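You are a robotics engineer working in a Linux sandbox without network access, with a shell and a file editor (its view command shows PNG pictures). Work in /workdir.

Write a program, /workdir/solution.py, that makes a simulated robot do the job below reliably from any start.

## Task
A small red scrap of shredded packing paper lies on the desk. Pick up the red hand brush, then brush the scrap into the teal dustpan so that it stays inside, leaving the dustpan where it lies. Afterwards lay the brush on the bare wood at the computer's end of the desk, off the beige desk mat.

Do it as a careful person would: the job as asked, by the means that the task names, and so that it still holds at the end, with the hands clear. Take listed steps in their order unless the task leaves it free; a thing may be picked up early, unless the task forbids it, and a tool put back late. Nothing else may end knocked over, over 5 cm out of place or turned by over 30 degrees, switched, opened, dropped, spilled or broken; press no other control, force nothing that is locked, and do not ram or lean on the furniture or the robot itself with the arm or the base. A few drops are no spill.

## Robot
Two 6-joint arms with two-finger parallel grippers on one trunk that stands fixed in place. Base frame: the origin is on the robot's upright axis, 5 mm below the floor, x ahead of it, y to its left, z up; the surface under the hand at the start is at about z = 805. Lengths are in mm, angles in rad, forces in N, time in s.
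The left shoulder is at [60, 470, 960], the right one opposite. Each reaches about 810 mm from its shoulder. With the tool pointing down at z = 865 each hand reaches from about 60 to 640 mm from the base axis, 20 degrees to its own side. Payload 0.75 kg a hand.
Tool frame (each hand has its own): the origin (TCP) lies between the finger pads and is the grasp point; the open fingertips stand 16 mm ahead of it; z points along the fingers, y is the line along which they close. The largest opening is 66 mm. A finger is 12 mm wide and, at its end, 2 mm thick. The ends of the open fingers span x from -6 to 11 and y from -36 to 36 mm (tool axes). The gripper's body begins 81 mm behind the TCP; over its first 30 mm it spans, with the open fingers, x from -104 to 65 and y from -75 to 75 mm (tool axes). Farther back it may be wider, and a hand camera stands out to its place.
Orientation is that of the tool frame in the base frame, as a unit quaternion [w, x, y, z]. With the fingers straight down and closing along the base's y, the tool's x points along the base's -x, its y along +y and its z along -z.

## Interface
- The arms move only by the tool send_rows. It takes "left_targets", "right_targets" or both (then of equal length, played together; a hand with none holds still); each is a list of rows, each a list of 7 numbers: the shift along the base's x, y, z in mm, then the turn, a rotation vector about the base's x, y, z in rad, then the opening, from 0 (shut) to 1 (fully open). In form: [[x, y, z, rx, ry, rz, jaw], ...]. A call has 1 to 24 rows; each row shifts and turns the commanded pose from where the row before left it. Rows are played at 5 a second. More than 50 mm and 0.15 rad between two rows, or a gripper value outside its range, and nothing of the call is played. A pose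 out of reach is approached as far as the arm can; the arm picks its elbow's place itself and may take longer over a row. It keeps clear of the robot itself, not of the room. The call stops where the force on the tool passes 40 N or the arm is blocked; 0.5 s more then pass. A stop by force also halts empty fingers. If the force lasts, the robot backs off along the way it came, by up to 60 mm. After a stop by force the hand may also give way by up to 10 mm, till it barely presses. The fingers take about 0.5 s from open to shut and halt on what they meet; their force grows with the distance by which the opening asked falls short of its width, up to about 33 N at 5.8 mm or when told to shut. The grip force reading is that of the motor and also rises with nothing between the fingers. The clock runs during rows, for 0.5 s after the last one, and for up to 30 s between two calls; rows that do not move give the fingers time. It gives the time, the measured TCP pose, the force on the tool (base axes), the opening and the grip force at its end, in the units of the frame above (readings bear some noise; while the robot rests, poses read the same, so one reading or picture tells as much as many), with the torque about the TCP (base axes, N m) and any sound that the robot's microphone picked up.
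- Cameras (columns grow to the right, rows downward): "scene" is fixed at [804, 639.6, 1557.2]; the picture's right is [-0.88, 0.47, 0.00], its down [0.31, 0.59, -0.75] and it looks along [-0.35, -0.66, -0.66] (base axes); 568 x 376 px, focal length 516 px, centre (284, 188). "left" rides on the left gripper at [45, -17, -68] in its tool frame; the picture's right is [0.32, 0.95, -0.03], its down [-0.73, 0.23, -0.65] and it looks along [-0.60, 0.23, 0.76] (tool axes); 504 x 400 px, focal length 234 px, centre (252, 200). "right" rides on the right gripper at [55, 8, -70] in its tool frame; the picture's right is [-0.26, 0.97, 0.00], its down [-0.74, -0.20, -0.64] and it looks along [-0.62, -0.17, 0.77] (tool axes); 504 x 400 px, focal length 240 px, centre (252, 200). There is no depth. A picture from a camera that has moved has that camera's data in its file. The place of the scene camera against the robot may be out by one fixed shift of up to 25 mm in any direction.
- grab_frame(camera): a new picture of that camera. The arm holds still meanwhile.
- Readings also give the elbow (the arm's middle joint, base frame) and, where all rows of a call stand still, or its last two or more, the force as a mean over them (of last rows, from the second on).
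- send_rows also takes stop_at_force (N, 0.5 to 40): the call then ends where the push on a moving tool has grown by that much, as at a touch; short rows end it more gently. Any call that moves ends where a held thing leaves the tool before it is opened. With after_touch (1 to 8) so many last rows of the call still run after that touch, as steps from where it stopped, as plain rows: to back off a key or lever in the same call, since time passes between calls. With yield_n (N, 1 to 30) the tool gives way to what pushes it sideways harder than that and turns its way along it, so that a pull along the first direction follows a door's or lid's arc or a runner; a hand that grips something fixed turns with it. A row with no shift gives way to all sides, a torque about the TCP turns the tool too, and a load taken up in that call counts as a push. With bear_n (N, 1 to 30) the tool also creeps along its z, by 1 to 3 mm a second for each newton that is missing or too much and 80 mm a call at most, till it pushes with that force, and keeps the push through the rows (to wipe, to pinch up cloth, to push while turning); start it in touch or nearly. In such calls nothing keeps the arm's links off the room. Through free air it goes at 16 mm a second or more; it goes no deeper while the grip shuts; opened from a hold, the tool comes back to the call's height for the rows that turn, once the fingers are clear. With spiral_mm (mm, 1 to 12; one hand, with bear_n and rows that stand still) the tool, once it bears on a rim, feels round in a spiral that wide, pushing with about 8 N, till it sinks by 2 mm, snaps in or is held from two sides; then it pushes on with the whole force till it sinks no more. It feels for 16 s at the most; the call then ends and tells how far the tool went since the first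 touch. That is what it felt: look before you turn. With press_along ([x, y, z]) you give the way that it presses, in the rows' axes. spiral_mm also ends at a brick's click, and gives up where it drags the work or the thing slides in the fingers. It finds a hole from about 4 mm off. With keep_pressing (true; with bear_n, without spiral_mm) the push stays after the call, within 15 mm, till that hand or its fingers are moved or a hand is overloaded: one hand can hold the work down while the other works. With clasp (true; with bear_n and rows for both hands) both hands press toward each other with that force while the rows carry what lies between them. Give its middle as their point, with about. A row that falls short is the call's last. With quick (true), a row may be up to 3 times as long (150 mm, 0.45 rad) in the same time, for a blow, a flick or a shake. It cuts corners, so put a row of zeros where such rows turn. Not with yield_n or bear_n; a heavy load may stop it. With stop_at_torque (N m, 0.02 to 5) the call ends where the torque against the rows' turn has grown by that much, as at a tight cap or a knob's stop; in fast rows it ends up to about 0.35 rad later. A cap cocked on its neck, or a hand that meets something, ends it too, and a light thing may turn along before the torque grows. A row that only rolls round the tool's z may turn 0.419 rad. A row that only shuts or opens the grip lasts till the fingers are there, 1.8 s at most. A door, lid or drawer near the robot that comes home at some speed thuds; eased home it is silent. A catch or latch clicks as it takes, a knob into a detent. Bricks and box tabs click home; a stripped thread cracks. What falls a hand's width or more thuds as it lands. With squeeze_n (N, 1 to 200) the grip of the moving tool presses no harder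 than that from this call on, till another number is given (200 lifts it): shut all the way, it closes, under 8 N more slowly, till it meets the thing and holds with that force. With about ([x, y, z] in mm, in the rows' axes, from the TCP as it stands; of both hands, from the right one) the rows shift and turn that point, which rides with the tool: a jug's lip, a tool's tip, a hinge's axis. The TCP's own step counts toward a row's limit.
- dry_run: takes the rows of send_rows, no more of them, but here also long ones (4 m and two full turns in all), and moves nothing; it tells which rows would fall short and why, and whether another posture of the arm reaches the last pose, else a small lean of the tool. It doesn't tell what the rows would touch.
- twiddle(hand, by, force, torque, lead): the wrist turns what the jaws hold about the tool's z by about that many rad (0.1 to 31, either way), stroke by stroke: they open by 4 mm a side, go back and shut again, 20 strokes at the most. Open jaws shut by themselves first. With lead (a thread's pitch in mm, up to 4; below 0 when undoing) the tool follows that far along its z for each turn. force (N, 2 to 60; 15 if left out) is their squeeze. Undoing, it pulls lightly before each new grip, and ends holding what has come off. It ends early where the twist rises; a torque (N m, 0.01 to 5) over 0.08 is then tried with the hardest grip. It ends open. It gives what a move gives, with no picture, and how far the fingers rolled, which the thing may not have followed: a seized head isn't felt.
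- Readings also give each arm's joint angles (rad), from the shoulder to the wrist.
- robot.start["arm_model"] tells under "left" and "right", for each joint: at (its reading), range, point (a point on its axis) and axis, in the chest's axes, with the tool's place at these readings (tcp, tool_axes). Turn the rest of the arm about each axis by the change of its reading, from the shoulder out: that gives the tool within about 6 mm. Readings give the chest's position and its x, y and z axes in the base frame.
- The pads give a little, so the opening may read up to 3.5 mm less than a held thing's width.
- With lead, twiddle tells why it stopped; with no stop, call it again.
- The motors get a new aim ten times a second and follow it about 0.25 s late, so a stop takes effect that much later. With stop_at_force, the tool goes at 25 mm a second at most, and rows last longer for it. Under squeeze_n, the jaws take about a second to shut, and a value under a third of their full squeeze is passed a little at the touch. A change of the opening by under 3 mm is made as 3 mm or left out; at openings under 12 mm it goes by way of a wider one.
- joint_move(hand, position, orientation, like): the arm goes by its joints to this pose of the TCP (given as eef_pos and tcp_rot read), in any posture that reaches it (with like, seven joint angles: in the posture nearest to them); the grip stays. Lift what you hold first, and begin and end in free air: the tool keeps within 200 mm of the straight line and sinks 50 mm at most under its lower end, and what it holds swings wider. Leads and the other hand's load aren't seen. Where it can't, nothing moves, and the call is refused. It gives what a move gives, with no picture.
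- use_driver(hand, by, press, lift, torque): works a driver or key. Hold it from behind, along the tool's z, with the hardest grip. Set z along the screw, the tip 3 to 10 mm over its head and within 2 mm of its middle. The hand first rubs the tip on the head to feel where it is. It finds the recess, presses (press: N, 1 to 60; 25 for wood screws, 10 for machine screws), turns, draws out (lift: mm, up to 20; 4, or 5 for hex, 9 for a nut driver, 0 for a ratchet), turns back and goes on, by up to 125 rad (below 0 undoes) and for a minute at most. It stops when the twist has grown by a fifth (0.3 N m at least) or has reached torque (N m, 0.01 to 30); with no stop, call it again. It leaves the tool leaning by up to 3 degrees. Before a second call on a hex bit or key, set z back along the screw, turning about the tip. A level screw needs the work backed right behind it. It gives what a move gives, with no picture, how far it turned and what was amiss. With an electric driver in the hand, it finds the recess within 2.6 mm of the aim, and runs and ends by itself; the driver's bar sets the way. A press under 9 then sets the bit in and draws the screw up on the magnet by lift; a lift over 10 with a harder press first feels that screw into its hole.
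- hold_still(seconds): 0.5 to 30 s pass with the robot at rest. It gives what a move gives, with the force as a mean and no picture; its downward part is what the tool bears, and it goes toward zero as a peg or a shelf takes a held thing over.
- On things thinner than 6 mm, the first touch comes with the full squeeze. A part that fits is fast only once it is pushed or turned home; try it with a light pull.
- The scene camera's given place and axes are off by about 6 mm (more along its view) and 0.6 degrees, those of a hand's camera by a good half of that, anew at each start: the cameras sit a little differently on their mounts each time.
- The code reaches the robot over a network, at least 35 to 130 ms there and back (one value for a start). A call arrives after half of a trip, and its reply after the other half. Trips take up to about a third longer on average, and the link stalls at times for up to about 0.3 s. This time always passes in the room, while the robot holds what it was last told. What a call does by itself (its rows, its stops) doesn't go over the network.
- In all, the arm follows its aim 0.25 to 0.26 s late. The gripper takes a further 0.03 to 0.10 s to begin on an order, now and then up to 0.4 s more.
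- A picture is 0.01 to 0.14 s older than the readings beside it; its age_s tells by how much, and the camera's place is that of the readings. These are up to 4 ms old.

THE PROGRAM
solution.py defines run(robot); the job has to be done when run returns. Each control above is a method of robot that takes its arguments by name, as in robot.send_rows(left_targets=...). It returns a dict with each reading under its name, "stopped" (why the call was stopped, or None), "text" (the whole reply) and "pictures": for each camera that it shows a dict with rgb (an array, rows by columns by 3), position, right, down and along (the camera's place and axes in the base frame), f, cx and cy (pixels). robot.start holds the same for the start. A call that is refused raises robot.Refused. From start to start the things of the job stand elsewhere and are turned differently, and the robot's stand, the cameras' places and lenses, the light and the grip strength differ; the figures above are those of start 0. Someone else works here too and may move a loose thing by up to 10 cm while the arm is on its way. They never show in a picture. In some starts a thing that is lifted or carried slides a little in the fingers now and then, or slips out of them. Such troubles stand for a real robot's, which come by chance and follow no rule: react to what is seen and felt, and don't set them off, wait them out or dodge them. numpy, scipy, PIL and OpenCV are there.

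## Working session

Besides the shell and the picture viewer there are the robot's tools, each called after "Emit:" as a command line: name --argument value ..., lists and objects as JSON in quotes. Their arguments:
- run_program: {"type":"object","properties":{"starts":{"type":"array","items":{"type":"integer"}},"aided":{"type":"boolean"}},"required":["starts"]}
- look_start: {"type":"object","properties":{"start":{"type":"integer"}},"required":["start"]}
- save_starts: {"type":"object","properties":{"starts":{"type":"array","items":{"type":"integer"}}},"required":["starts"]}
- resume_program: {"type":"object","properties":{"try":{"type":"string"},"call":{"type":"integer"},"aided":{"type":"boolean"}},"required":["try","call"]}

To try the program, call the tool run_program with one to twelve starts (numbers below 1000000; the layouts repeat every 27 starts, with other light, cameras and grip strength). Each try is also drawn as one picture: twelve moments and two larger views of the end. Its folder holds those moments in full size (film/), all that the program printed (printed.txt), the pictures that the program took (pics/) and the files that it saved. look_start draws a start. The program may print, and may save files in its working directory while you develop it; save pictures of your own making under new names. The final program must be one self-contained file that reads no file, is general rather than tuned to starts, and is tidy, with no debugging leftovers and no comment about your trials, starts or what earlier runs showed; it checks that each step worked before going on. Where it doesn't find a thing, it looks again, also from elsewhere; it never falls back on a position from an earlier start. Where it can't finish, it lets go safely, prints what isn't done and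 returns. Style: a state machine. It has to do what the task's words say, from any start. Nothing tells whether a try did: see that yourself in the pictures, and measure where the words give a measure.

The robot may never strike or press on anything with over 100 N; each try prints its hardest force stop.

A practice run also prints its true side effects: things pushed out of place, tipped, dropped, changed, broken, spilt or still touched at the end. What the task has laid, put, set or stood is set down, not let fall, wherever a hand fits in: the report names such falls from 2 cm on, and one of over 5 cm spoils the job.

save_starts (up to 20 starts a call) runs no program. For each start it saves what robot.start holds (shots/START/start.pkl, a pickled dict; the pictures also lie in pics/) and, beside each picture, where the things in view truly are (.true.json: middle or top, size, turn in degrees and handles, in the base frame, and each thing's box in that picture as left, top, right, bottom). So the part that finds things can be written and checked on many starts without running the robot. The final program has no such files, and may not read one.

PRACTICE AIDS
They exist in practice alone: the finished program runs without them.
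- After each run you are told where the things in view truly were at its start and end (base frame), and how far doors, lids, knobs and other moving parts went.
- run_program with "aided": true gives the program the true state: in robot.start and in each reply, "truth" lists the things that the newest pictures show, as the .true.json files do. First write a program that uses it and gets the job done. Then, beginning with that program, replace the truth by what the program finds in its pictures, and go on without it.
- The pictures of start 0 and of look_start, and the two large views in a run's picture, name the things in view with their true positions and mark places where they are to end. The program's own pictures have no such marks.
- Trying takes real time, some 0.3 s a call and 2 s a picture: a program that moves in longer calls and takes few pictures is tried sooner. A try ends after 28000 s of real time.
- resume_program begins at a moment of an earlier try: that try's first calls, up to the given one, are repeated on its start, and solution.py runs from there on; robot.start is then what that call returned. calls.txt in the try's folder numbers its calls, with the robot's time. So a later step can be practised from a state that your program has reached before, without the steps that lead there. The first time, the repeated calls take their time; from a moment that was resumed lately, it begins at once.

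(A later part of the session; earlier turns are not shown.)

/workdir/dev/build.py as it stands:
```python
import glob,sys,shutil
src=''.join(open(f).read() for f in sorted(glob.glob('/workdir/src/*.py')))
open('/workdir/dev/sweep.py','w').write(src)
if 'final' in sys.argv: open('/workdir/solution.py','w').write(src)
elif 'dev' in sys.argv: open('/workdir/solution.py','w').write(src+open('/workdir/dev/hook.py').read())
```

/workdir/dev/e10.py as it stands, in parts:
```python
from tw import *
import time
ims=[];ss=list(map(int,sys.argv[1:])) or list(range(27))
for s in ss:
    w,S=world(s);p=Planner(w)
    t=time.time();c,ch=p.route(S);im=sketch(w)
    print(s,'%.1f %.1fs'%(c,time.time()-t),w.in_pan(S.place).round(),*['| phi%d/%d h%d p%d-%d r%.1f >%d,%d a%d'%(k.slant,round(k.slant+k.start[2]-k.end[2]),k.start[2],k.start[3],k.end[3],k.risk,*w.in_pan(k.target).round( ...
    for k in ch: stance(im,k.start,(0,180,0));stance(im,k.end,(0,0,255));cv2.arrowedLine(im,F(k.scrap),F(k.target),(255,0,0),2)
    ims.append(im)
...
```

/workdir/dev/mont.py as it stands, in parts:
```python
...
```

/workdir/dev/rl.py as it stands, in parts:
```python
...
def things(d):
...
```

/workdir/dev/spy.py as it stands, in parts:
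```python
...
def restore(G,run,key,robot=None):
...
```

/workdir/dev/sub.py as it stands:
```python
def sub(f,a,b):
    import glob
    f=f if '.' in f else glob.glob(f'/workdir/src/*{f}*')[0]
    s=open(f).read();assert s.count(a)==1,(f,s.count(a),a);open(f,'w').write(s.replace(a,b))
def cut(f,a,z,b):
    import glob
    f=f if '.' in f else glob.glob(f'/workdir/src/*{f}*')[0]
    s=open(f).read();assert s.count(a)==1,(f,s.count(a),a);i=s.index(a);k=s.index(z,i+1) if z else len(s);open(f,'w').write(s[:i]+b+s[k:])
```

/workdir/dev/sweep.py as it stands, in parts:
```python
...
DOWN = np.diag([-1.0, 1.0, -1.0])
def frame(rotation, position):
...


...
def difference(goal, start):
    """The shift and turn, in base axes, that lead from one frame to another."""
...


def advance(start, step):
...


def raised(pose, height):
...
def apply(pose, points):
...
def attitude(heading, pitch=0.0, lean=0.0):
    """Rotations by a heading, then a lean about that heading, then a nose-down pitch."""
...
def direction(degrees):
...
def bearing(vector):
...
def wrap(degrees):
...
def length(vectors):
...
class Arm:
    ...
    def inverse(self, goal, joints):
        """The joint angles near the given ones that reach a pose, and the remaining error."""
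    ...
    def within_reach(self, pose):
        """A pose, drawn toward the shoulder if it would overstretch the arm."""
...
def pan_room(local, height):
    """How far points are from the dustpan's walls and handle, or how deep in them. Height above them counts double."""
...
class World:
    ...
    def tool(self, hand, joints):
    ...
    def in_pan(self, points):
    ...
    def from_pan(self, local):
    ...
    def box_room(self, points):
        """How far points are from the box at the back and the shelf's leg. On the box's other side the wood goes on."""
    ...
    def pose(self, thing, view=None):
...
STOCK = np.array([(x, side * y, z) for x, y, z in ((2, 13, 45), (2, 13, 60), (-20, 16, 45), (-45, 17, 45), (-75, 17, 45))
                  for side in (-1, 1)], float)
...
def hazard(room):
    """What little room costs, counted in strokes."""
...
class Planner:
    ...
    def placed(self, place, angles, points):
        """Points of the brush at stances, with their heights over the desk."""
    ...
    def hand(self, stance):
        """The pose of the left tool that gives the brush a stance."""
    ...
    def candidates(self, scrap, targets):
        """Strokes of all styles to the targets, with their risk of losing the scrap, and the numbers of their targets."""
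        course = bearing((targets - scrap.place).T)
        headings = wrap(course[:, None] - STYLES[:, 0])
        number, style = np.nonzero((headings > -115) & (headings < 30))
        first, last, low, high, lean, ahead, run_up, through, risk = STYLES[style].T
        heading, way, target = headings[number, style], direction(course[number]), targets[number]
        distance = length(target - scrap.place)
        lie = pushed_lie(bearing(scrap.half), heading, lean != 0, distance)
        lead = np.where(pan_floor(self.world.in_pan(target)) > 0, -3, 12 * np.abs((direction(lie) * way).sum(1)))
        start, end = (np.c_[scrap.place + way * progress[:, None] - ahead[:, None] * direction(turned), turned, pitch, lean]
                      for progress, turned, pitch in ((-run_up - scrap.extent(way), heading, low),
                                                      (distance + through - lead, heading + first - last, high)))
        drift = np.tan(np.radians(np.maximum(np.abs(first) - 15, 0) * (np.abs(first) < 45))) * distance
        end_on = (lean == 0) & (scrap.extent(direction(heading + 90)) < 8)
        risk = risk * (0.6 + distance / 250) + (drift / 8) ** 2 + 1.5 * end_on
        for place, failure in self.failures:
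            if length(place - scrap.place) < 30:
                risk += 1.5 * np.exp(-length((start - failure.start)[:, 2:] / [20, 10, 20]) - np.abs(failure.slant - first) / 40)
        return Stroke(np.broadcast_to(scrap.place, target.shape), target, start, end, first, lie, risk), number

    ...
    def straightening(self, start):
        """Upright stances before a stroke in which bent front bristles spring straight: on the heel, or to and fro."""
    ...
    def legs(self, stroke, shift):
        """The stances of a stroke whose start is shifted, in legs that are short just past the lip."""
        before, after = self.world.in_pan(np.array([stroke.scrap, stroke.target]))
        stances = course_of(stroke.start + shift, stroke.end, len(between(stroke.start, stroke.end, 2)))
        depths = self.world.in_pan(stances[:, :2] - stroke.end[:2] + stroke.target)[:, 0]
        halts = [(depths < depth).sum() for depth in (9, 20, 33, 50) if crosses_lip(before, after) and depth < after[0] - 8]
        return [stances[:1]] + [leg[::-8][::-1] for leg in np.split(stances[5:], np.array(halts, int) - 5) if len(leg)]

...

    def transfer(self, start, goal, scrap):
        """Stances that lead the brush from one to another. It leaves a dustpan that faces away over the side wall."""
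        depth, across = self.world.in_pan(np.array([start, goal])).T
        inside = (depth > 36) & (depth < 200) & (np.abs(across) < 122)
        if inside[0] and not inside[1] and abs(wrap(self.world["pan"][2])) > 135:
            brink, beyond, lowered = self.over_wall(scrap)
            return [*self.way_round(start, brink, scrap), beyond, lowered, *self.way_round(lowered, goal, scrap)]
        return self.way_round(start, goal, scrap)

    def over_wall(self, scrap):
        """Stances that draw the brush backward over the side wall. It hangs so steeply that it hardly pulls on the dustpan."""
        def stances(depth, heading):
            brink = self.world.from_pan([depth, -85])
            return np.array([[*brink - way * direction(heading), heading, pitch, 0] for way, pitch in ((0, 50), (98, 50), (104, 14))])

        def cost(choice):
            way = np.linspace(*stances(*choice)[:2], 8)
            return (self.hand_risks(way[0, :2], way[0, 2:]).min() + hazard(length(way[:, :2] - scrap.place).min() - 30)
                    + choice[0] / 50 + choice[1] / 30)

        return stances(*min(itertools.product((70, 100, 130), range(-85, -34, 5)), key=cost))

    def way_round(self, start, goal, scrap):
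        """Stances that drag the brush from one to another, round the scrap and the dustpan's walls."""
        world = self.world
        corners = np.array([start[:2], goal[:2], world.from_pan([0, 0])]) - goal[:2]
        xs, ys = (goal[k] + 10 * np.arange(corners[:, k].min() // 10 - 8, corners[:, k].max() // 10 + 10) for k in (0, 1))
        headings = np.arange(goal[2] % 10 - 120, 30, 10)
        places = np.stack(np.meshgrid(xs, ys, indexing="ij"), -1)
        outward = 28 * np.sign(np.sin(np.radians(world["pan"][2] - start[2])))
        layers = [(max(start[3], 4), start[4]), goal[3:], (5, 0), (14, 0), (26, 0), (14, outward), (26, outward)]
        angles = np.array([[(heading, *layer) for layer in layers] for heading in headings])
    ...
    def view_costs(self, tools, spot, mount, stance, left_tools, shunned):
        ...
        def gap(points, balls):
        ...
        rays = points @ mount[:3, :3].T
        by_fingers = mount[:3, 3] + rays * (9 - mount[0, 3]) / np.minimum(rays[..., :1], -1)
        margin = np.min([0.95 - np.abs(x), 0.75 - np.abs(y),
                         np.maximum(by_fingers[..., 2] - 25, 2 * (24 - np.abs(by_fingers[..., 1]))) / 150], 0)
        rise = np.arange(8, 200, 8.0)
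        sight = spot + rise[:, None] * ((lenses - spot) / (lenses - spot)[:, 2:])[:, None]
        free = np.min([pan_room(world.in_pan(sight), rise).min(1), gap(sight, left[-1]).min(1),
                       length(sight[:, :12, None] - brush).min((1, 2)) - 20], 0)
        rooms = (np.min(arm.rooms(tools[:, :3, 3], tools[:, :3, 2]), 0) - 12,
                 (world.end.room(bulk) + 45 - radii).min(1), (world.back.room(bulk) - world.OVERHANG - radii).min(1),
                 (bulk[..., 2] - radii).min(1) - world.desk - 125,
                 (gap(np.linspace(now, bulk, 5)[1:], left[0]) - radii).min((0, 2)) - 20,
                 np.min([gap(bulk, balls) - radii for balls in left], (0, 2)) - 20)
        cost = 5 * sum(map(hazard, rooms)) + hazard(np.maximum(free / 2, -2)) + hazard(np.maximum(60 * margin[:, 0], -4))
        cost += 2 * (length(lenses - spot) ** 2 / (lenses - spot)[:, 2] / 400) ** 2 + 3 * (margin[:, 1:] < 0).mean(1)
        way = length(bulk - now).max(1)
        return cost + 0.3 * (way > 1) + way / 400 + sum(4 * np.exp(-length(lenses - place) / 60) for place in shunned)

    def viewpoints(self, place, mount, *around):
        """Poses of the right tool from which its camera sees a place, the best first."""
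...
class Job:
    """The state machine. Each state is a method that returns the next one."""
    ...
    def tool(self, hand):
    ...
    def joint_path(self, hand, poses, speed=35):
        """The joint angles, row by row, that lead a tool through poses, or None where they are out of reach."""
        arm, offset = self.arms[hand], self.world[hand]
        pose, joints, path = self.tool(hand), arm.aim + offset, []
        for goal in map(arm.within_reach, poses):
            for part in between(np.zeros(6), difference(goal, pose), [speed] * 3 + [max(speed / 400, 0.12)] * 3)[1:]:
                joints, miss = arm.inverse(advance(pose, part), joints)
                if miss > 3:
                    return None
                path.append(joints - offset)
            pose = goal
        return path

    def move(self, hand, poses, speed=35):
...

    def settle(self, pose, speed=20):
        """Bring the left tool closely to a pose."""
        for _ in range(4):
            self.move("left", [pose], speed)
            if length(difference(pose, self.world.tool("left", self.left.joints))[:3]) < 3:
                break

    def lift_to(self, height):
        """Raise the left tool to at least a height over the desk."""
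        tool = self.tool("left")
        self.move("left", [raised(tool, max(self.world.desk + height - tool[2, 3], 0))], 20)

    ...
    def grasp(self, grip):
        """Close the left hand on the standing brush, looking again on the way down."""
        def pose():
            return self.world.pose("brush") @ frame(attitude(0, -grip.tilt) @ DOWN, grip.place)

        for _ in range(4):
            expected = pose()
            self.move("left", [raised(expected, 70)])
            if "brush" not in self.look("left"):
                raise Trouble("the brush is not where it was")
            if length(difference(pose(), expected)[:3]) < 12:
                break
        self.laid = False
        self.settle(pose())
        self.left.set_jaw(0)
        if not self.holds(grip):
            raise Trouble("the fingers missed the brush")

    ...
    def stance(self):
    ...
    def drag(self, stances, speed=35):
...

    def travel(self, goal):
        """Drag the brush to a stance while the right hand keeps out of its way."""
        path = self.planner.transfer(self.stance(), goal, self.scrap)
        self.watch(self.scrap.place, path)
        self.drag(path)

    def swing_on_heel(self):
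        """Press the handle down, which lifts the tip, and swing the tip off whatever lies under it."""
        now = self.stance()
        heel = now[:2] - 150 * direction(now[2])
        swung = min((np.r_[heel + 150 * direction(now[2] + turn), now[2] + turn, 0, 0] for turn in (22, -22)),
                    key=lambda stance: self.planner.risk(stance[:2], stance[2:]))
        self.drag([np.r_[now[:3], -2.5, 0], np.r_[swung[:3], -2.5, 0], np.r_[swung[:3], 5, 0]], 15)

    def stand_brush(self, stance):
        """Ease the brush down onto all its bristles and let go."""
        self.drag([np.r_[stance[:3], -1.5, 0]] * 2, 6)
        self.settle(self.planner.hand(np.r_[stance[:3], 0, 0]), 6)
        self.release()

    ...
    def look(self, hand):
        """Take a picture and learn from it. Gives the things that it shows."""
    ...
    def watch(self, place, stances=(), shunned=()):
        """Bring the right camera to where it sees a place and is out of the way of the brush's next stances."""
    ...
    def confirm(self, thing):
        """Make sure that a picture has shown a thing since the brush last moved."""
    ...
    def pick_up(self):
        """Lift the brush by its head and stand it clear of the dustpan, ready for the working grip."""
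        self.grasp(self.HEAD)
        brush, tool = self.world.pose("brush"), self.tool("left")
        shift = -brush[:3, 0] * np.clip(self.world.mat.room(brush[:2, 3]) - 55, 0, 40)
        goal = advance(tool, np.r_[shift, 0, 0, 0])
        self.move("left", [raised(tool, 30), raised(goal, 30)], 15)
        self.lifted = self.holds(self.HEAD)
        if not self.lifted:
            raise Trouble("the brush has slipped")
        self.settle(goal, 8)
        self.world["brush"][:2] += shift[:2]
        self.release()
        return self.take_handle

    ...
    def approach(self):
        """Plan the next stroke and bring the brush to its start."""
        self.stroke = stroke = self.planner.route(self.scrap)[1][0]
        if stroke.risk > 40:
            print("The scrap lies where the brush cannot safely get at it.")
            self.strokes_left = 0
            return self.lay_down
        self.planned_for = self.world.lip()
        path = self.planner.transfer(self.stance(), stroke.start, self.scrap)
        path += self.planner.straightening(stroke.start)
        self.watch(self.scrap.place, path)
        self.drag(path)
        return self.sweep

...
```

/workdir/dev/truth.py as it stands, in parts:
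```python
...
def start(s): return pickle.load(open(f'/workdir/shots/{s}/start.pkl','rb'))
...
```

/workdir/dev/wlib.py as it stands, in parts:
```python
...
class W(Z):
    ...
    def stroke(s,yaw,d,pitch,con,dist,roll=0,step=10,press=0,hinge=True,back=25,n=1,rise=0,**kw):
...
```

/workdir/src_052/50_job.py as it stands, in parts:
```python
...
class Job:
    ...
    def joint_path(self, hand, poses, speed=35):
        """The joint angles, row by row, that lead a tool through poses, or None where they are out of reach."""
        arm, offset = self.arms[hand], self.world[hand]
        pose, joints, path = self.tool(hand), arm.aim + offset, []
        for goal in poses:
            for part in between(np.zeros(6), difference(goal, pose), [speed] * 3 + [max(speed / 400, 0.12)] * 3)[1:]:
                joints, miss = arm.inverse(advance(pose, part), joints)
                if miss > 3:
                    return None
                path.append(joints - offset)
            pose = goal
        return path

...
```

View /workdir/dev/m.png

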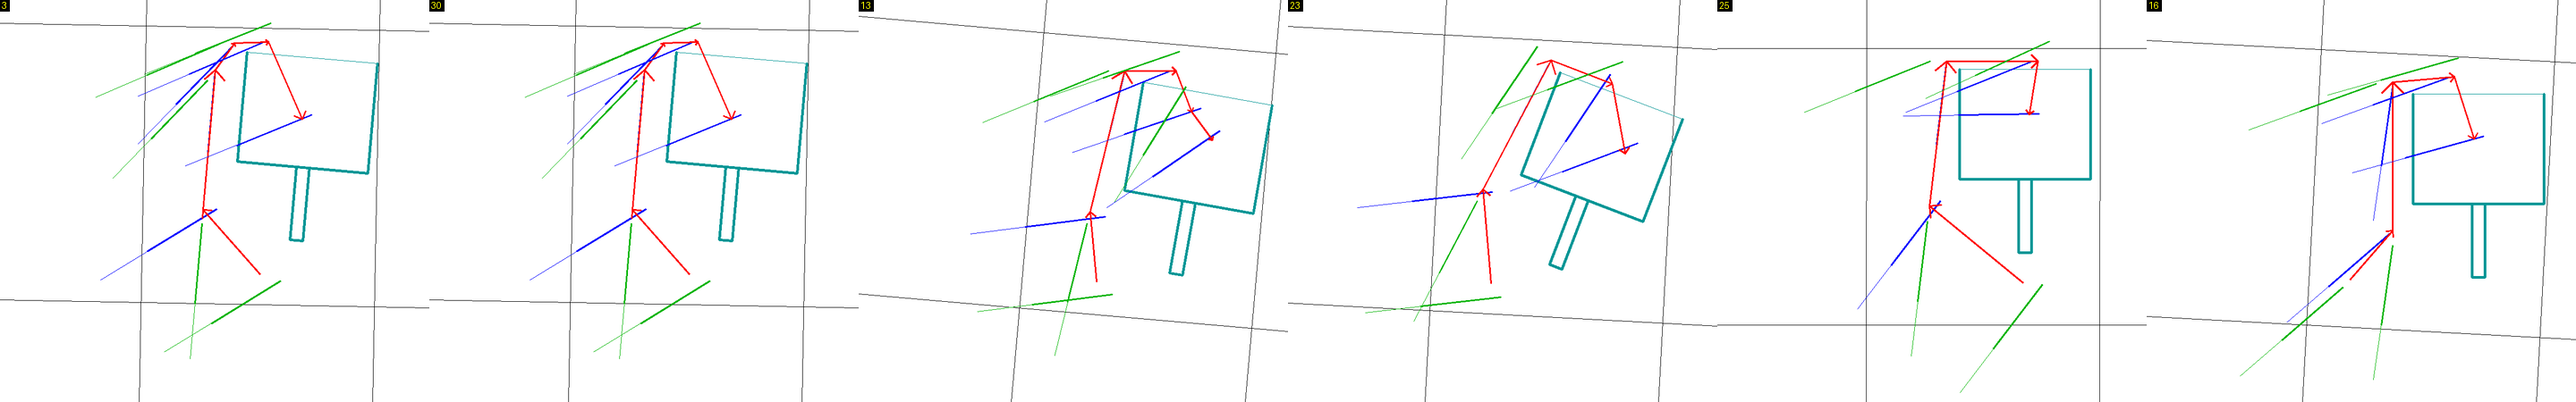

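```bash
cd /workdir/dev; cat hook.py; sed -n 118,124p ../runs/056_start391/calls.txt | cut -c1-120; cat > ../solution.py <<'E'
import sys,signal;sys.path.insert(0,'/workdir/dev')
import numpy as np,sweep,spy
from sweep import *
from rl import things
def run(robot):
    signal.alarm(1200)
    T={}
    class R:
        Refused=robot.Refused
        def __getattr__(s,n):
            def g(**k):
                o=getattr(robot,n)(**k);T.update(things(o));return o
            return g
    job=spy.restore(vars(sweep),'056_start391',(121,'lay_down'),R());w,p=job.world,job.planner
    def st(tag):
        P=T['dustpan'];print(tag,np.round([*P['centre'][:2],P['yaw']],1),w['grip'].round(),job.left.width,np.round(T['hand brush']['tilt']))
    job.look('right');st('start')
    for k in range(4):
        job.travel(np.r_[w.from_pan([60,-200]),-40,10,0]);job.confirm('pan');job.confirm('brush');st('out')
        job.travel(np.r_[w.from_pan([-35,-30]),-66,3,22]);job.drag([np.r_[w.from_pan([40,0]),-66,6,22],np.r_[w.from_pan([80,10]),-66,12,22]]);job.confirm('pan');st('in')
E
```

```text
# ======== development hook ========
import sys
sys.path.insert(0, '/workdir/dev')
import spy
run = spy.wrap(globals())
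118 257.0 s grab_frame
119 260.5 s send_rows
120 262.7 s send_rows
121 262.8 s grab_frame
122 273.2 s send_rows
123 277.8 s send_rows
124 282.8 s send_rows
```

Emit:
resume_program --try "056_start391" --call 120 --aided true

```text
start 391: the program ran to its end; ended at 428 s after 50 calls; force stops 0; side effects: dustpan was pushed out of place; hand brush is still touched; picture: runs/057_start391/film.png
truly, at the start (base frame, mm): hand brush middle [449.0, 126.0, 832.0], turned -95.0 degrees; paper shred middle [325.0, -43.0, 792.0], turned -66.0 degrees; dustpan top [544.0, -227.0, 795.0], turned -10.0 degrees; standing desk right end top [517.0, -142.0, 790.0], turned -95.0 degrees; mouse middle [610.0, 234.0, 813.0], turned -107.0 degrees; desk sitting height button middle [243.0, -222.0, 727.0], slid to -0.0 (shut 0.0, open 2.0); desk standing height button middle [240.0, -251.0, 727.0], slid to -0.0 (shut 0.0, open 2.0); dustpan middle [506.0, -221.0, 822.0], turned -10.0 degrees; computer glass door middle [481.0, -529.0, 916.0], turned to 0.0 degrees (shut 0.0, open 100.0)
truly, at the end (base frame, mm): hand brush middle [465.0, 33.0, 853.0], turned -64.0 degrees; paper shred middle [560.0, -168.0, 798.0], turned 157.0 degrees; dustpan top [488.0, -108.0, 797.0], turned 30.0 degrees; standing desk right end top [517.0, -142.0, 792.0], turned -95.0 degrees; dustpan middle [456.0, -127.0, 824.0], turned 30.0 degrees; mouse middle [610.0, 234.0, 815.0], turned -107.0 degrees; mouse scroll wheel middle [637.0, 219.0, 822.0], turned to -0.0 degrees (shut 0.0, open 360.0); desk keyboard second control key middle [612.0, 381.0, 822.0], slid to -0.0 (shut 0.0, open 4.0); desk keyboard menu key middle [614.0, 404.0, 822.0], slid to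 -0.0 (shut 0.0, open 4.0); desk keyboard second shift key middle [632.0, 394.0, 822.0], slid to -0.0 (shut 0.0, open 4.0); desk keyboard enter key middle [651.0, 388.0, 821.0], slid to -0.0 (shut 0.0, open 4.0); desk keyboard function key middle [615.0, 428.0, 822.0], slid to -0.0 (shut 0.0, open 4.0); desk keyboard backslash key middle [670.0, 380.0, 822.0], slid to -0.0 (shut 0.0, open 4.0); desk keyboard slash key middle [634.0, 429.0, 822.0], slid to -0.0 (shut 0.0, open 4.0); desk keyboard quote key middle [652.0, 419.0, 821.0], slid to -0.0 (shut 0.0, open 4.0); desk keyboard backspace key middle [689.0, 384.0, 822.0], slid to -0.0 (shut 0.0, open 4.0)
truly, parts that move: desk sitting height button slides from 0 (shut) to 2 (open) mm: -0 at the start, -0 to -0 on the way, -0 at the end; desk standing height button slides from 0 (shut) to 2 (open) mm: -0 at the start, -0 to -0 on the way, -0 at the end; computer glass door turns from 0 (shut) to 100 (open) degrees: 0 at the start, 0 to 0 on the way, 0 at the end; desk keyboard second control key slides from 0 (shut) to 4 (open) mm: -0 at the start, -0 to -0 on the way, -0 at the end; desk keyboard menu key slides from 0 (shut) to 4 (open) mm: -0 at the start, -0 to -0 on the way, -0 at the end; desk keyboard second shift key slides from 0 (shut) to 4 (open) mm: -0 at the start, -0 to -0 on the way, -0 at the end; desk keyboard enter key slides from 0 (shut) to 4 (open) mm: -0 at the start, -0 to -0 on the way, -0 at the end; desk keyboard function key slides from 0 (shut) to 4 (open) mm: -0 at the start, -0 to -0 on the way, -0 at the end
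start [ 515. -215.  -10.] [-263.   -1.   65.   -0.    3.] 21.6 17
out [ 498. -151.    6.] [-262.   -1.   65.   -0.    3.] 21.4 9
in [ 469. -195.   17.] [-261.   -1.   64.   -1.    3.] 21.6 21
out [ 466. -129.   29.] [-261.   -1.   65.   -1.    3.] 21.4 11
in [ 462. -114.   30.] [-262.   -1.   65.   -1.    3.] 21.6 22
out [ 462. -114.   30.] [-262.   -1.   67.   -1.    4.] 21.8 11
in [ 456. -133.   29.] [-263.   -1.   67.   -1.    4.] 21.6 21
out [ 456. -115.   31.] [-264.   -1.   67.   -1.    3.] 21.8 11
in [ 456. -127.   30.] [-265.   -1.   67.   -1.    3.] 21.6 21
```

```bash
cd /workdir/dev
cat > p2.py <<'E'
from sub import *
cut('plan','''    def transfer(self, start, goal, scrap):
        """Stances that lead''','    def over_wall','''    def trapped(self, start, goal):
        """Whether the brush has to leave a dustpan that faces away, in which its tip would hook behind the ramp."""
        depth, across = self.world.in_pan(np.array([start, goal])).T
        inside = (depth > 36) & (depth < 200) & (np.abs(across) < 122)
        return inside[0] and not inside[1] and abs(wrap(self.world["pan"][2])) > 135

''')
sub('plan','''draw the brush backward over the side wall. It hangs so steeply that it hardly pulls on the dustpan."""''','''draw the brush backward over the dustpan's side wall, so steeply that a light pull lifts its tip."""''')
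sub('plan','''    def way_round(self, start, goal, scrap):
''','''    def steadying(self, scrap):
        """The pose of the right tool in which its fingertips stand on the dustpan's floor, clear of the scrap."""
        world, arm = self.world, self.world.arms["right"]
        spots = world.from_pan(list(itertools.product((85, 115, 145), (-10, 20, 50))))
        rotations = attitude(bearing(spots[4] - arm.shoulder[:2]), -np.arange(0, 36, 5.0)) @ DOWN
        tools = np.array([frame(axes, np.r_[spot, world.desk + 5] - 16 * axes[:, 2]) for spot in spots for axes in rotations])
        fingertips, camera = apply(tools, [(0, -34, 16), (0, 34, 16)]), apply(tools, [(72, -20, -57), (72, 36, -57)])
        rooms = (arm.rooms(tools[:, :3, 3], tools[:, :3, 2])[0] - 15, length(fingertips[..., :2] - scrap.place).min(1) - 25,
                 pan_room(world.in_pan(camera), camera[..., 2] - world.desk).min(1) - 15)
        return tools[sum(hazard(room / 2) for room in rooms).argmin()]

    def transfer(self, start, goal, scrap):
''')
cut('job','    def settle(self, pose','    def lift_to','''    def settle(self, hand, pose, speed=20):
        """Bring a tool closely to a pose."""
        for _ in range(4):
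            self.move(hand, [pose], speed)
            if length(difference(pose, self.world.tool(hand, self.arms[hand].joints))[:3]) < 3:
                break

''')
sub('job','self.settle(pose())','self.settle("left", pose())')
sub('job','self.settle(self.planner.hand(','self.settle("left", self.planner.hand(')
sub('job','self.settle(goal, 8)','self.settle("left", goal, 8)')
cut('job','    def travel(self, goal):','    def swing_on_heel','''    def travel(self, goal, *further):
        """Drag the brush to a stance, and on through further ones, while the right hand keeps out of its way."""
        if self.planner.trapped(self.stance(), goal):
            self.leave_pan()
        path = [*self.planner.transfer(self.stance(), goal, self.scrap), *further]
        self.watch(self.scrap.place, path)
        self.drag(path)

    def leave_pan(self):
        """Draw the brush out over the side wall while the right hand keeps the dustpan where it lies."""
        brink, *beyond = self.planner.over_wall(self.scrap)
        self.travel(brink)
        touch = self.planner.steadying(self.scrap)
        try:
            self.move("right", [raised(touch, 170), raised(touch, 30)])
            self.settle("right", raised(touch, 12))
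            self.move("right", [raised(touch, -12)], 8)
            self.drag(beyond, 20)
        finally:
            self.move("right", [raised(touch, 200)])
        self.confirm("pan")

''')
sub('job','''        path = self.planner.transfer(self.stance(), stroke.start, self.scrap)
        path += self.planner.straightening(stroke.start)
        self.watch(self.scrap.place, path)
        self.drag(path)
''','''        self.travel(stroke.start, *self.planner.straightening(stroke.start))
''')
E
python p2.py; python build.py; cat > ../solution.py <<'E'
import sys,signal;sys.path.insert(0,'/workdir/dev')
import numpy as np,sweep,spy
from sweep import *
from rl import things
def run(robot):
    signal.alarm(1200)
    T={};O={}
    class R:
        Refused=robot.Refused
        def __getattr__(s,n):
            def g(**k):
                o=getattr(robot,n)(**k);T.update(things(o));O.update(o)
                if n=='send_rows' and o['right_eef_pos'][2]<850: print('  ',list(k)[0][0],np.round(o['right_eef_pos']),np.round(o['right_contact_force']))
                return o
            return g
    job=spy.restore(vars(sweep),'056_start391',(121,'lay_down'),R());w,p=job.world,job.planner
    def st(tag):
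        P=T['dustpan'];print(tag,np.round([*P['centre'][:2],P['yaw']],1),w['grip'].round(),job.left.width,np.round(T['hand brush']['tilt']))
    job.look('right');st('start')
    for k in range(3):
        job.travel(np.r_[w.from_pan([60,-200]),-40,10,0]);job.confirm('pan');job.confirm('brush');st('out')
        if k==2: break
        job.travel(np.r_[w.from_pan([-35,-20]),-66,3,22]);job.drag([np.r_[w.from_pan([40,0]),-66,12,22],np.r_[w.from_pan([85,20]),-66,18,22]]);job.confirm('pan');st('in')
E
```

```text
(no output)
```

Emit:
resume_program --try "056_start391" --call 120 --aided true

```text
start 391: the program crashed; ended at 366 s after 39 calls; force stops 0; side effects: hand brush is still touched; picture: runs/058_start391/film.png
truly, at the start (base frame, mm): hand brush middle [449.0, 126.0, 832.0], turned -95.0 degrees; paper shred middle [325.0, -43.0, 792.0], turned -66.0 degrees; dustpan top [544.0, -227.0, 795.0], turned -10.0 degrees; standing desk right end top [517.0, -142.0, 790.0], turned -95.0 degrees; mouse middle [610.0, 234.0, 813.0], turned -107.0 degrees; desk sitting height button middle [243.0, -222.0, 727.0], slid to -0.0 (shut 0.0, open 2.0); desk standing height button middle [240.0, -251.0, 727.0], slid to -0.0 (shut 0.0, open 2.0); dustpan middle [506.0, -221.0, 822.0], turned -10.0 degrees; computer glass door middle [481.0, -529.0, 916.0], turned to 0.0 degrees (shut 0.0, open 100.0)
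truly, at the end (base frame, mm): hand brush middle [620.0, -112.0, 924.0], turned -63.0 degrees; paper shred middle [568.0, -308.0, 797.0], turned 112.0 degrees; dustpan top [555.0, -219.0, 796.0], turned -10.0 degrees; standing desk right end top [517.0, -142.0, 791.0], turned -95.0 degrees; dustpan middle [518.0, -212.0, 823.0], turned -10.0 degrees; mini radio middle [874.0, 50.0, 987.0], turned -95.0 degrees; keycap box middle [852.0, -153.0, 845.0], turned -93.0 degrees; mouse middle [610.0, 234.0, 814.0], turned -107.0 degrees; spare keyboard middle [825.0, 184.0, 881.0], turned -95.0 degrees
truly, parts that move: desk sitting height button slides from 0 (shut) to 2 (open) mm: -0 at the start, -0 to -0 on the way, -0 at the end; desk standing height button slides from 0 (shut) to 2 (open) mm: -0 at the start, -0 to -0 on the way, -0 at the end; computer glass door turns from 0 (shut) to 100 (open) degrees: 0 at the start, 0 to 0 on the way, 0 at the end; mini radio power button slides from 0 (shut) to 2 (open) mm: -0 at the start, -0 to -0 on the way, -0 at the end; mini radio tuning dial turns from 0 (shut) to 270 (open) degrees: 0 at the start, 0 to 0 on the way, 0 at the end; desk keyboard second control key slides from 0 (shut) to 4 (open) mm: -0 at the start, -0 to -0 on the way, -0 at the end; desk keyboard menu key slides from 0 (shut) to 4 (open) mm: -0 at the start, -0 to -0 on the way, -0 at the end; desk keyboard second shift key slides from 0 (shut) to 4 (open) mm: -0 at the start, -0 to -0 on the way, -0 at the end
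start [ 515. -215.  -10.] [-263.   -1.   65.   -0.    3.] 21.6 17
   r [ 532. -242.  839.] [4. 1. 6.]
   r [ 534. -240.  821.] [4. 1. 5.]
   r [ 532. -240.  818.] [-20.  -9.   0.]
   r [ 533. -239.  819.] [-18.  -9.   2.]
   r [ 537. -238.  821.] [-21. -10.   1.]
   r [ 541. -237.  811.] [ 6.  4. 15.]
   l [ 541. -237.  811.] [-1. -0. 15.]
out [ 516. -214.  -10.] [-260.   -1.   65.   -1.    3.] 21.4 11
in [ 516. -214.  -10.] [-260.   -1.   65.   -1.    3.] 21.6 25
   r [ 538. -238.  846.] [4. 2. 6.]
   r [ 535. -239.  825.] [4. 3. 5.]
   r [ 538. -236.  812.] [ 4.  1. 16.]
   l [ 538. -236.  811.] [ 3.  1. 15.]
out [ 518. -212.  -10.] [-260.   -1.   66.   -1.    3.] 21.4 10
in [ 518. -212.  -10.] [-260.   -1.   67.   -1.    3.] 21.6 24
Traceback (most recent call last):
  File "/workdir/dev/sweep.py", line 1268, in leave_pan
    self.move("right", [raised(touch, 170), raised(touch, 30)])
    ~~~~~~~~~^^^^^^^^^^^^^^^^^^^^^^^^^^^^^^^^^^^^^^^^^^^^^^^^^^
  File "/workdir/dev/sweep.py", line 1197, in move
    raise Trouble(f"a pose is out of the {hand} arm's reach")
sweep.Trouble: a pose is out of the right arm's reach

During handling of the above exception, another exception occurred:

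Traceback (most recent call last):
  File "solution.py", line 21, in run
    job.travel(np.r_[w.from_pan([60,-200]),-40,10,0]);job.confirm('pan');job.confirm('brush');st('out')
    ~~~~~~~~~~^^^^^^^^^^^^^^^^^^^^^^^^^^^^^^^^^^^^^^^
  File "/workdir/dev/sweep.py", line 1257, in travel
    self.leave_pan()
    ~~~~~~~~~~~~~~^^
  File "/workdir/dev/sweep.py", line 1273, in leave_pan
    self.move("right", [raised(touch, 200)])
    ~~~~~~~~~^^^^^^^^^^^^^^^^^^^^^^^^^^^^^^^
  File "/workdir/dev/sweep.py", line 1197, in move
    raise Trouble(f"a pose is out of the {hand} arm's reach")
sweep.Trouble: a pose is out of the right arm's reach
```

```bash
cd /workdir/dev; cat > e44.py <<'E'
from rl import *
import spy
job=spy.restore(vars(sweep),'056_start391',(121,'lay_down'));w,p=job.world,job.planner;A=job.arms['right']
rng=np.random.default_rng(1);brink=p.over_wall(job.scrap)[0];touch=p.steadying(job.scrap);sh=[];np.set_printoptions(precision=2)
print(A.limits.T)
for k in range(40):
    place=w.from_pan(rng.uniform([-40,-100],[120,100]));n=0
    for pose in p.viewpoints(place,job.mounts['right'],brink,[p.hand(brink)],sh[-3:]):
        if np.allclose(pose,job.tool('right')): break
        path=job.joint_path('right',[pose])
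        if path: jump=np.abs(np.diff([A.aim]+path,axis=0)).max();A.aim=path[-1];break
        n+=1
    sh.append((pose@job.mounts['right'])[:3,3])
    r=job.joint_path('right',[raised(touch,170),raised(touch,30)])
    print(k,n,A.aim,'jump %.2f'%jump,r and '%.2f'%np.abs(np.diff([A.aim]+r,axis=0)).max(),bool(job.joint_path('right',[A.home])))
E
python e44.py
```

```text
[[-3.05 -1.82  0.03 -3.05 -1.83 -3.05]
 [ 3.05  1.22  3.11  3.05  2.2   3.05]]Traceback (most recent call last):
  File "/workdir/dev/e44.py", line 15, in <module>
    print(k,n,A.aim,'jump %.2f'%jump,r and '%.2f'%np.abs(np.diff([A.aim]+r,axis=0)).max(),bool(job.joint_path('right',[A.home])))
                                ^^^^
NameError: name 'jump' is not defined
```

```bash
cd /workdir/dev; sed -i 's/;n=0$/;n=0;jump=0/' e44.py; python e44.py | cut -c1-80
```

```text
[[-3.05 -1.82  0.03 -3.05 -1.83 -3.05]
 [ 3.05  1.22  3.11  3.05  2.2   3.05]]
0 0 [ 0.47  0.33  1.39 -0.32  1.2  -1.19] jump 0.00 0.11 True
1 0 [ 0.42  0.47  1.12 -0.4   1.17 -1.37] jump 0.09 0.12 True
2 0 [0.48 0.38 1.31 0.05 1.06 1.08] jump 0.13 0.14 True
3 0 [0.47 0.39 1.14 0.43 1.1  1.72] jump 0.14 0.13 True
4 0 [ 0.71  0.37  1.37 -0.24  0.93  2.39] jump 0.25 0.18 True
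5 3 [ 0.54  0.19  1.47 -0.34  1.35 -0.87] jump 0.17 0.10 True
6 0 [ 0.4   0.47  1.23 -0.3   1.14 -1.43] jump 0.15 0.13 True
7 0 [ 0.45  0.49  1.17  0.13  1.19 -0.48] jump 0.12 0.14 True
8 0 [ 0.51  0.52  1.16 -0.11  0.97  2.55] jump 0.14 0.16 True
9 0 [ 0.56  0.47  1.17 -0.18  0.88  2.45] jump 0.05 0.17 True
10 0 [ 0.84  0.32  1.58 -0.77  0.82  2.8 ] jump 0.20 0.24 True
11 5 [ 0.48  0.39  1.18 -0.14  1.7  -0.85] jump 0.24 0.11 True
12 0 [ 0.41  0.43  1.2  -0.15  1.26 -1.49] jump 0.12 0.12 True
13 0 [ 0.49  0.31  1.47 -0.07  0.98 -0.24] jump 0.13 0.20 True
14 0 [0.51 0.41 1.2  0.05 0.82 2.16] jump 0.17 0.18 True
15 0 [ 0.69  0.36  1.27 -0.22  0.97  2.35] jump 0.15 0.17 True
16 9 [ 0.35  0.48  1.15  0.06  1.48 -1.06] jump 0.18 0.13 True
17 0 [ 0.43  0.47  1.16 -0.37  1.11 -1.35] jump 0.10 0.12 True
18 0 [ 0.48  0.47  1.24 -0.01  0.84  0.45] jump 0.14 0.21 True
19 0 [ 0.6   0.38  1.22 -0.08  0.99  2.31] jump 0.15 0.16 True
20 1 [ 0.43  0.33  1.36 -0.12  1.4  -0.89] jump 0.16 0.11 True
21 0 [ 0.58  0.31  1.43 -0.1   1.16  0.24] jump 0.15 0.25 True
22 0 [ 0.42  0.48  1.17 -0.29  1.34 -1.4 ] jump 0.14 0.12 True
23 6 [0.56 0.46 1.18 0.18 1.11 1.57] jump 0.14 0.14 True
24 0 [0.4  0.48 1.23 0.12 0.97 0.07] jump 0.16 0.23 True
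25 0 [ 0.57  0.17  1.68 -0.42  1.06 -0.85] jump 0.11 0.10 True
26 0 [ 0.39  0.46  1.24 -0.27  1.16 -1.27] jump 0.13 0.12 True
27 5 [0.46 0.54 1.06 0.17 0.8  1.19] jump 0.18 0.15 True
28 0 [ 0.54  0.37  1.35 -0.16  1.09  1.08] jump 0.07 0.16 True
29 0 [ 0.55  0.34  1.4  -0.41  1.42 -0.81] jump 0.14 0.11 True
30 6 [ 0.43  0.5   1.05 -0.24  1.29 -1.45] jump 0.14 0.13 True
31 3 [0.49 0.5  1.1  0.25 1.08 1.49] jump 0.13 0.13 True
32 0 [ 0.82  0.32  1.52 -0.52  0.88  2.53] jump 0.29 0.20 True
33 1 [ 0.36  0.49  1.16  0.17  1.26 -0.53] jump 0.21 0.15 True
34 0 [ 0.54  0.38  1.17 -0.44  1.56 -1.26] jump 0.10 0.12 True
35 1 [0.47 0.48 1.13 0.21 1.08 1.38] jump 0.13 0.13 True
36 0 [0.46 0.41 1.12 0.46 1.08 1.72] jump 0.12 0.13 True
37 0 [ 1.02  0.38  1.5  -0.83  0.95  3.  ] jump 0.40 0.25 True
38 7 [ 0.5   0.37  1.2  -0.15  1.69 -0.8 ] jump 0.25 0.12 True
39 0 [ 0.44  0.45  1.18 -0.26  1.28 -1.43] jump 0.11 0.11 True
```

```bash
cd /workdir/dev; cat > e44.py <<'E'
from rl import *
import spy
job=spy.restore(vars(sweep),'056_start391',(121,'lay_down'));w,p=job.world,job.planner;A=job.arms['right']
rng=np.random.default_rng(2);brink=p.over_wall(job.scrap)[0];sh=[];np.set_printoptions(precision=2);p0=w['pan'].copy()
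for k in range(150):
    w['pan'][:]=p0+rng.normal(size=3)*[8,8,1];touch=p.steadying(job.scrap)
    place=w.from_pan(rng.uniform([80,-20],[130,100]));n=0;st=[brink,np.r_[w.from_pan([85,20]),-66,18,22]][k%2]
    for pose in p.viewpoints(place,job.mounts['right'],st,[p.hand(st)],sh[len(sh)-k%3:]):
        if np.allclose(pose,job.tool('right')): break
        path=job.joint_path('right',[pose])
        if path: A.aim=path[-1];break
        n+=1
    sh.append((pose@job.mounts['right'])[:3,3])
    r=job.joint_path('right',[raised(touch,170),raised(touch,30)])
    if not r: print(k,n,A.aim,np.degrees(length(difference(touch,job.tool('right'))[3:])))
print(A.rooms(raised(touch,170)[:3,3],touch[:3,2]))
E
python e44.py
```

```text
19 0 [ 2.4   0.21  1.6  -0.87  1.74 -2.24] 123.22309168461743
53 0 [ 2.33  0.3   1.37 -0.75  1.82 -2.54] 117.03610815640302
55 4 [ 2.39  0.35  1.29 -0.73  1.88 -2.53] 113.11050865428022
75 0 [ 1.87 -0.15  2.08 -0.74  1.31 -2.88] 106.8388020089221
121 2 [ 2.12  0.05  1.72 -0.79  1.54 -2.64] 111.425684855981
129 0 [ 1.99 -0.05  1.9  -0.73  1.71 -2.89] 111.10374427748062
(np.float64(28.017225842770586), np.float64(166.86714339982936), np.float64(74.83544990149021))
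```

```bash
cd /workdir/dev; cat > p3.py <<'E'
from sub import *
sub('plan','''                 (bulk[..., 2] - radii).min(1) - world.desk - 125,
                 (gap(np.linspace(now, bulk, 5)[1:], left[0]) - radii).min((0, 2)) - 20,
''','''                 (bulk[..., 2] - radii).min(1) - world.desk - 125, bulk[:, -1, 0] - arm.shoulder[0] - 40,
                 on_the_way[1:].min(0) - np.minimum(on_the_way[0] - 10, 20),
''')
sub('plan','''        rooms = (np.min(arm.rooms(tools[:, :3, 3], tools[:, :3, 2]), 0) - 12,
''','''        on_the_way = (gap(np.linspace(now, bulk, 5), left[0]) - radii).min(2)
        rooms = (np.min(arm.rooms(tools[:, :3, 3], tools[:, :3, 2]), 0) - 12,
''')
sub('job','''        for goal in map(arm.within_reach, poses):''','''        for goal in poses:''')
sub('job','''arm.inverse(advance(pose, part), joints)''','''arm.inverse(arm.within_reach(advance(pose, part)), joints)''')
E
python p3.py; python build.py dev; python e44.py; python - <<'E'
print([15*27+l for l in (2,3,13,16,19,23,24,25)])
E
```

```text
(np.float64(28.017225842770586), np.float64(166.86714339982936), np.float64(74.83544990149021))
[407, 408, 418, 421, 424, 428, 429, 430]
```

```bash
cd /workdir/dev; cat > p4.py <<'E'
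from sub import *
sub('plan','''        drift = np.tan(''','''        cramped = np.maximum(4 - self.world.box_room(self.placed(start[:, :2], start[:, 2:], STOCK)).min(1), 0) * (heading < -50)
        start[:, :2] += cramped[:, None] * direction(heading - 90)
        drift = np.tan(''')
sub('plan','(drift / 8) ** 2 + 1.5 * end_on','(drift / 8) ** 2 + (cramped / 6) ** 2 + 1.5 * end_on')
sub('plan','''halts = [(depths < depth).sum() for depth''','''halts = [(depths[5:] < depth).sum() for depth''')
sub('plan','np.split(stances[5:], np.array(halts, int) - 5)','np.split(stances[5:], halts)')
E
python p4.py; python build.py dev; timeout 500 python e10.py 3 13 23 25 16
```

```text
3 39.2 4.4s [410. -62.] | phi100/100 h-58 p6-6 r0.3 >300,-178 a126 | phi0/0 h-5 p12-12 r0.9 >38,-178 a90 | phi8/8 h-44 p12-12 r0.9 >-15,-146 a50 | phi-22/-22 h-66 p12-12 r6.4 >-22,-84 a28 | phi-88/-88 h-63 p2-14 r14.0 >38,-45 a28 | phi-124/-100 h-22 p6-6 r3.0 >84,-8 a162
13 21.0 13.4s [ 381. -144.] | phi88/88 h-82 p4-4 r0.0 >255,-178 a107 | phi0/0 h-13 p12-12 r1.0 >-15,-160 a86 | phi-22/-22 h-67 p12-12 r5.8 >-32,-66 a32 | phi-88/-88 h-71 p2-14 r3.8 >38,-24 a32 | phi-112/-88 h-31 p6-6 r1.0 >84,24 a158
23 32.7 18.9s [ 413. -102.] | phi88/88 h-83 p10-10 r0.6 >255,-178 a117 | phi0/0 h-27 p12-12 r1.5 >-15,-146 a83 | phi-77/-77 h-34 p17-17 r11.5 >-15,-24 a83 | phi-100/-100 h-69 p4-4 r9.1 >98,45 a131
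25 39.8 4.2s [398.  -4.] | phi88/88 h-37 p6-6 r1.1 >255,-178 a142 | phi0/0 h-3 p12-12 r1.2 >-15,-160 a86 | phi-22/-22 h-68 p12-12 r14.9 >-15,8 a22 | phi-88/-88 h-67 p2-9 r9.2 >115,66 a22
16 16.5 11.6s [ 346. -239.] | phi8/8 h-49 p12-12 r0.7 >255,-160 a40 | phi8/8 h-8 p12-12 r1.2 >-22,-160 a82 | phi-15/-15 h-70 p12-12 r2.1 >-32,-45 a19 | phi-88/-88 h-67 p2-14 r5.7 >84,8 a19
```

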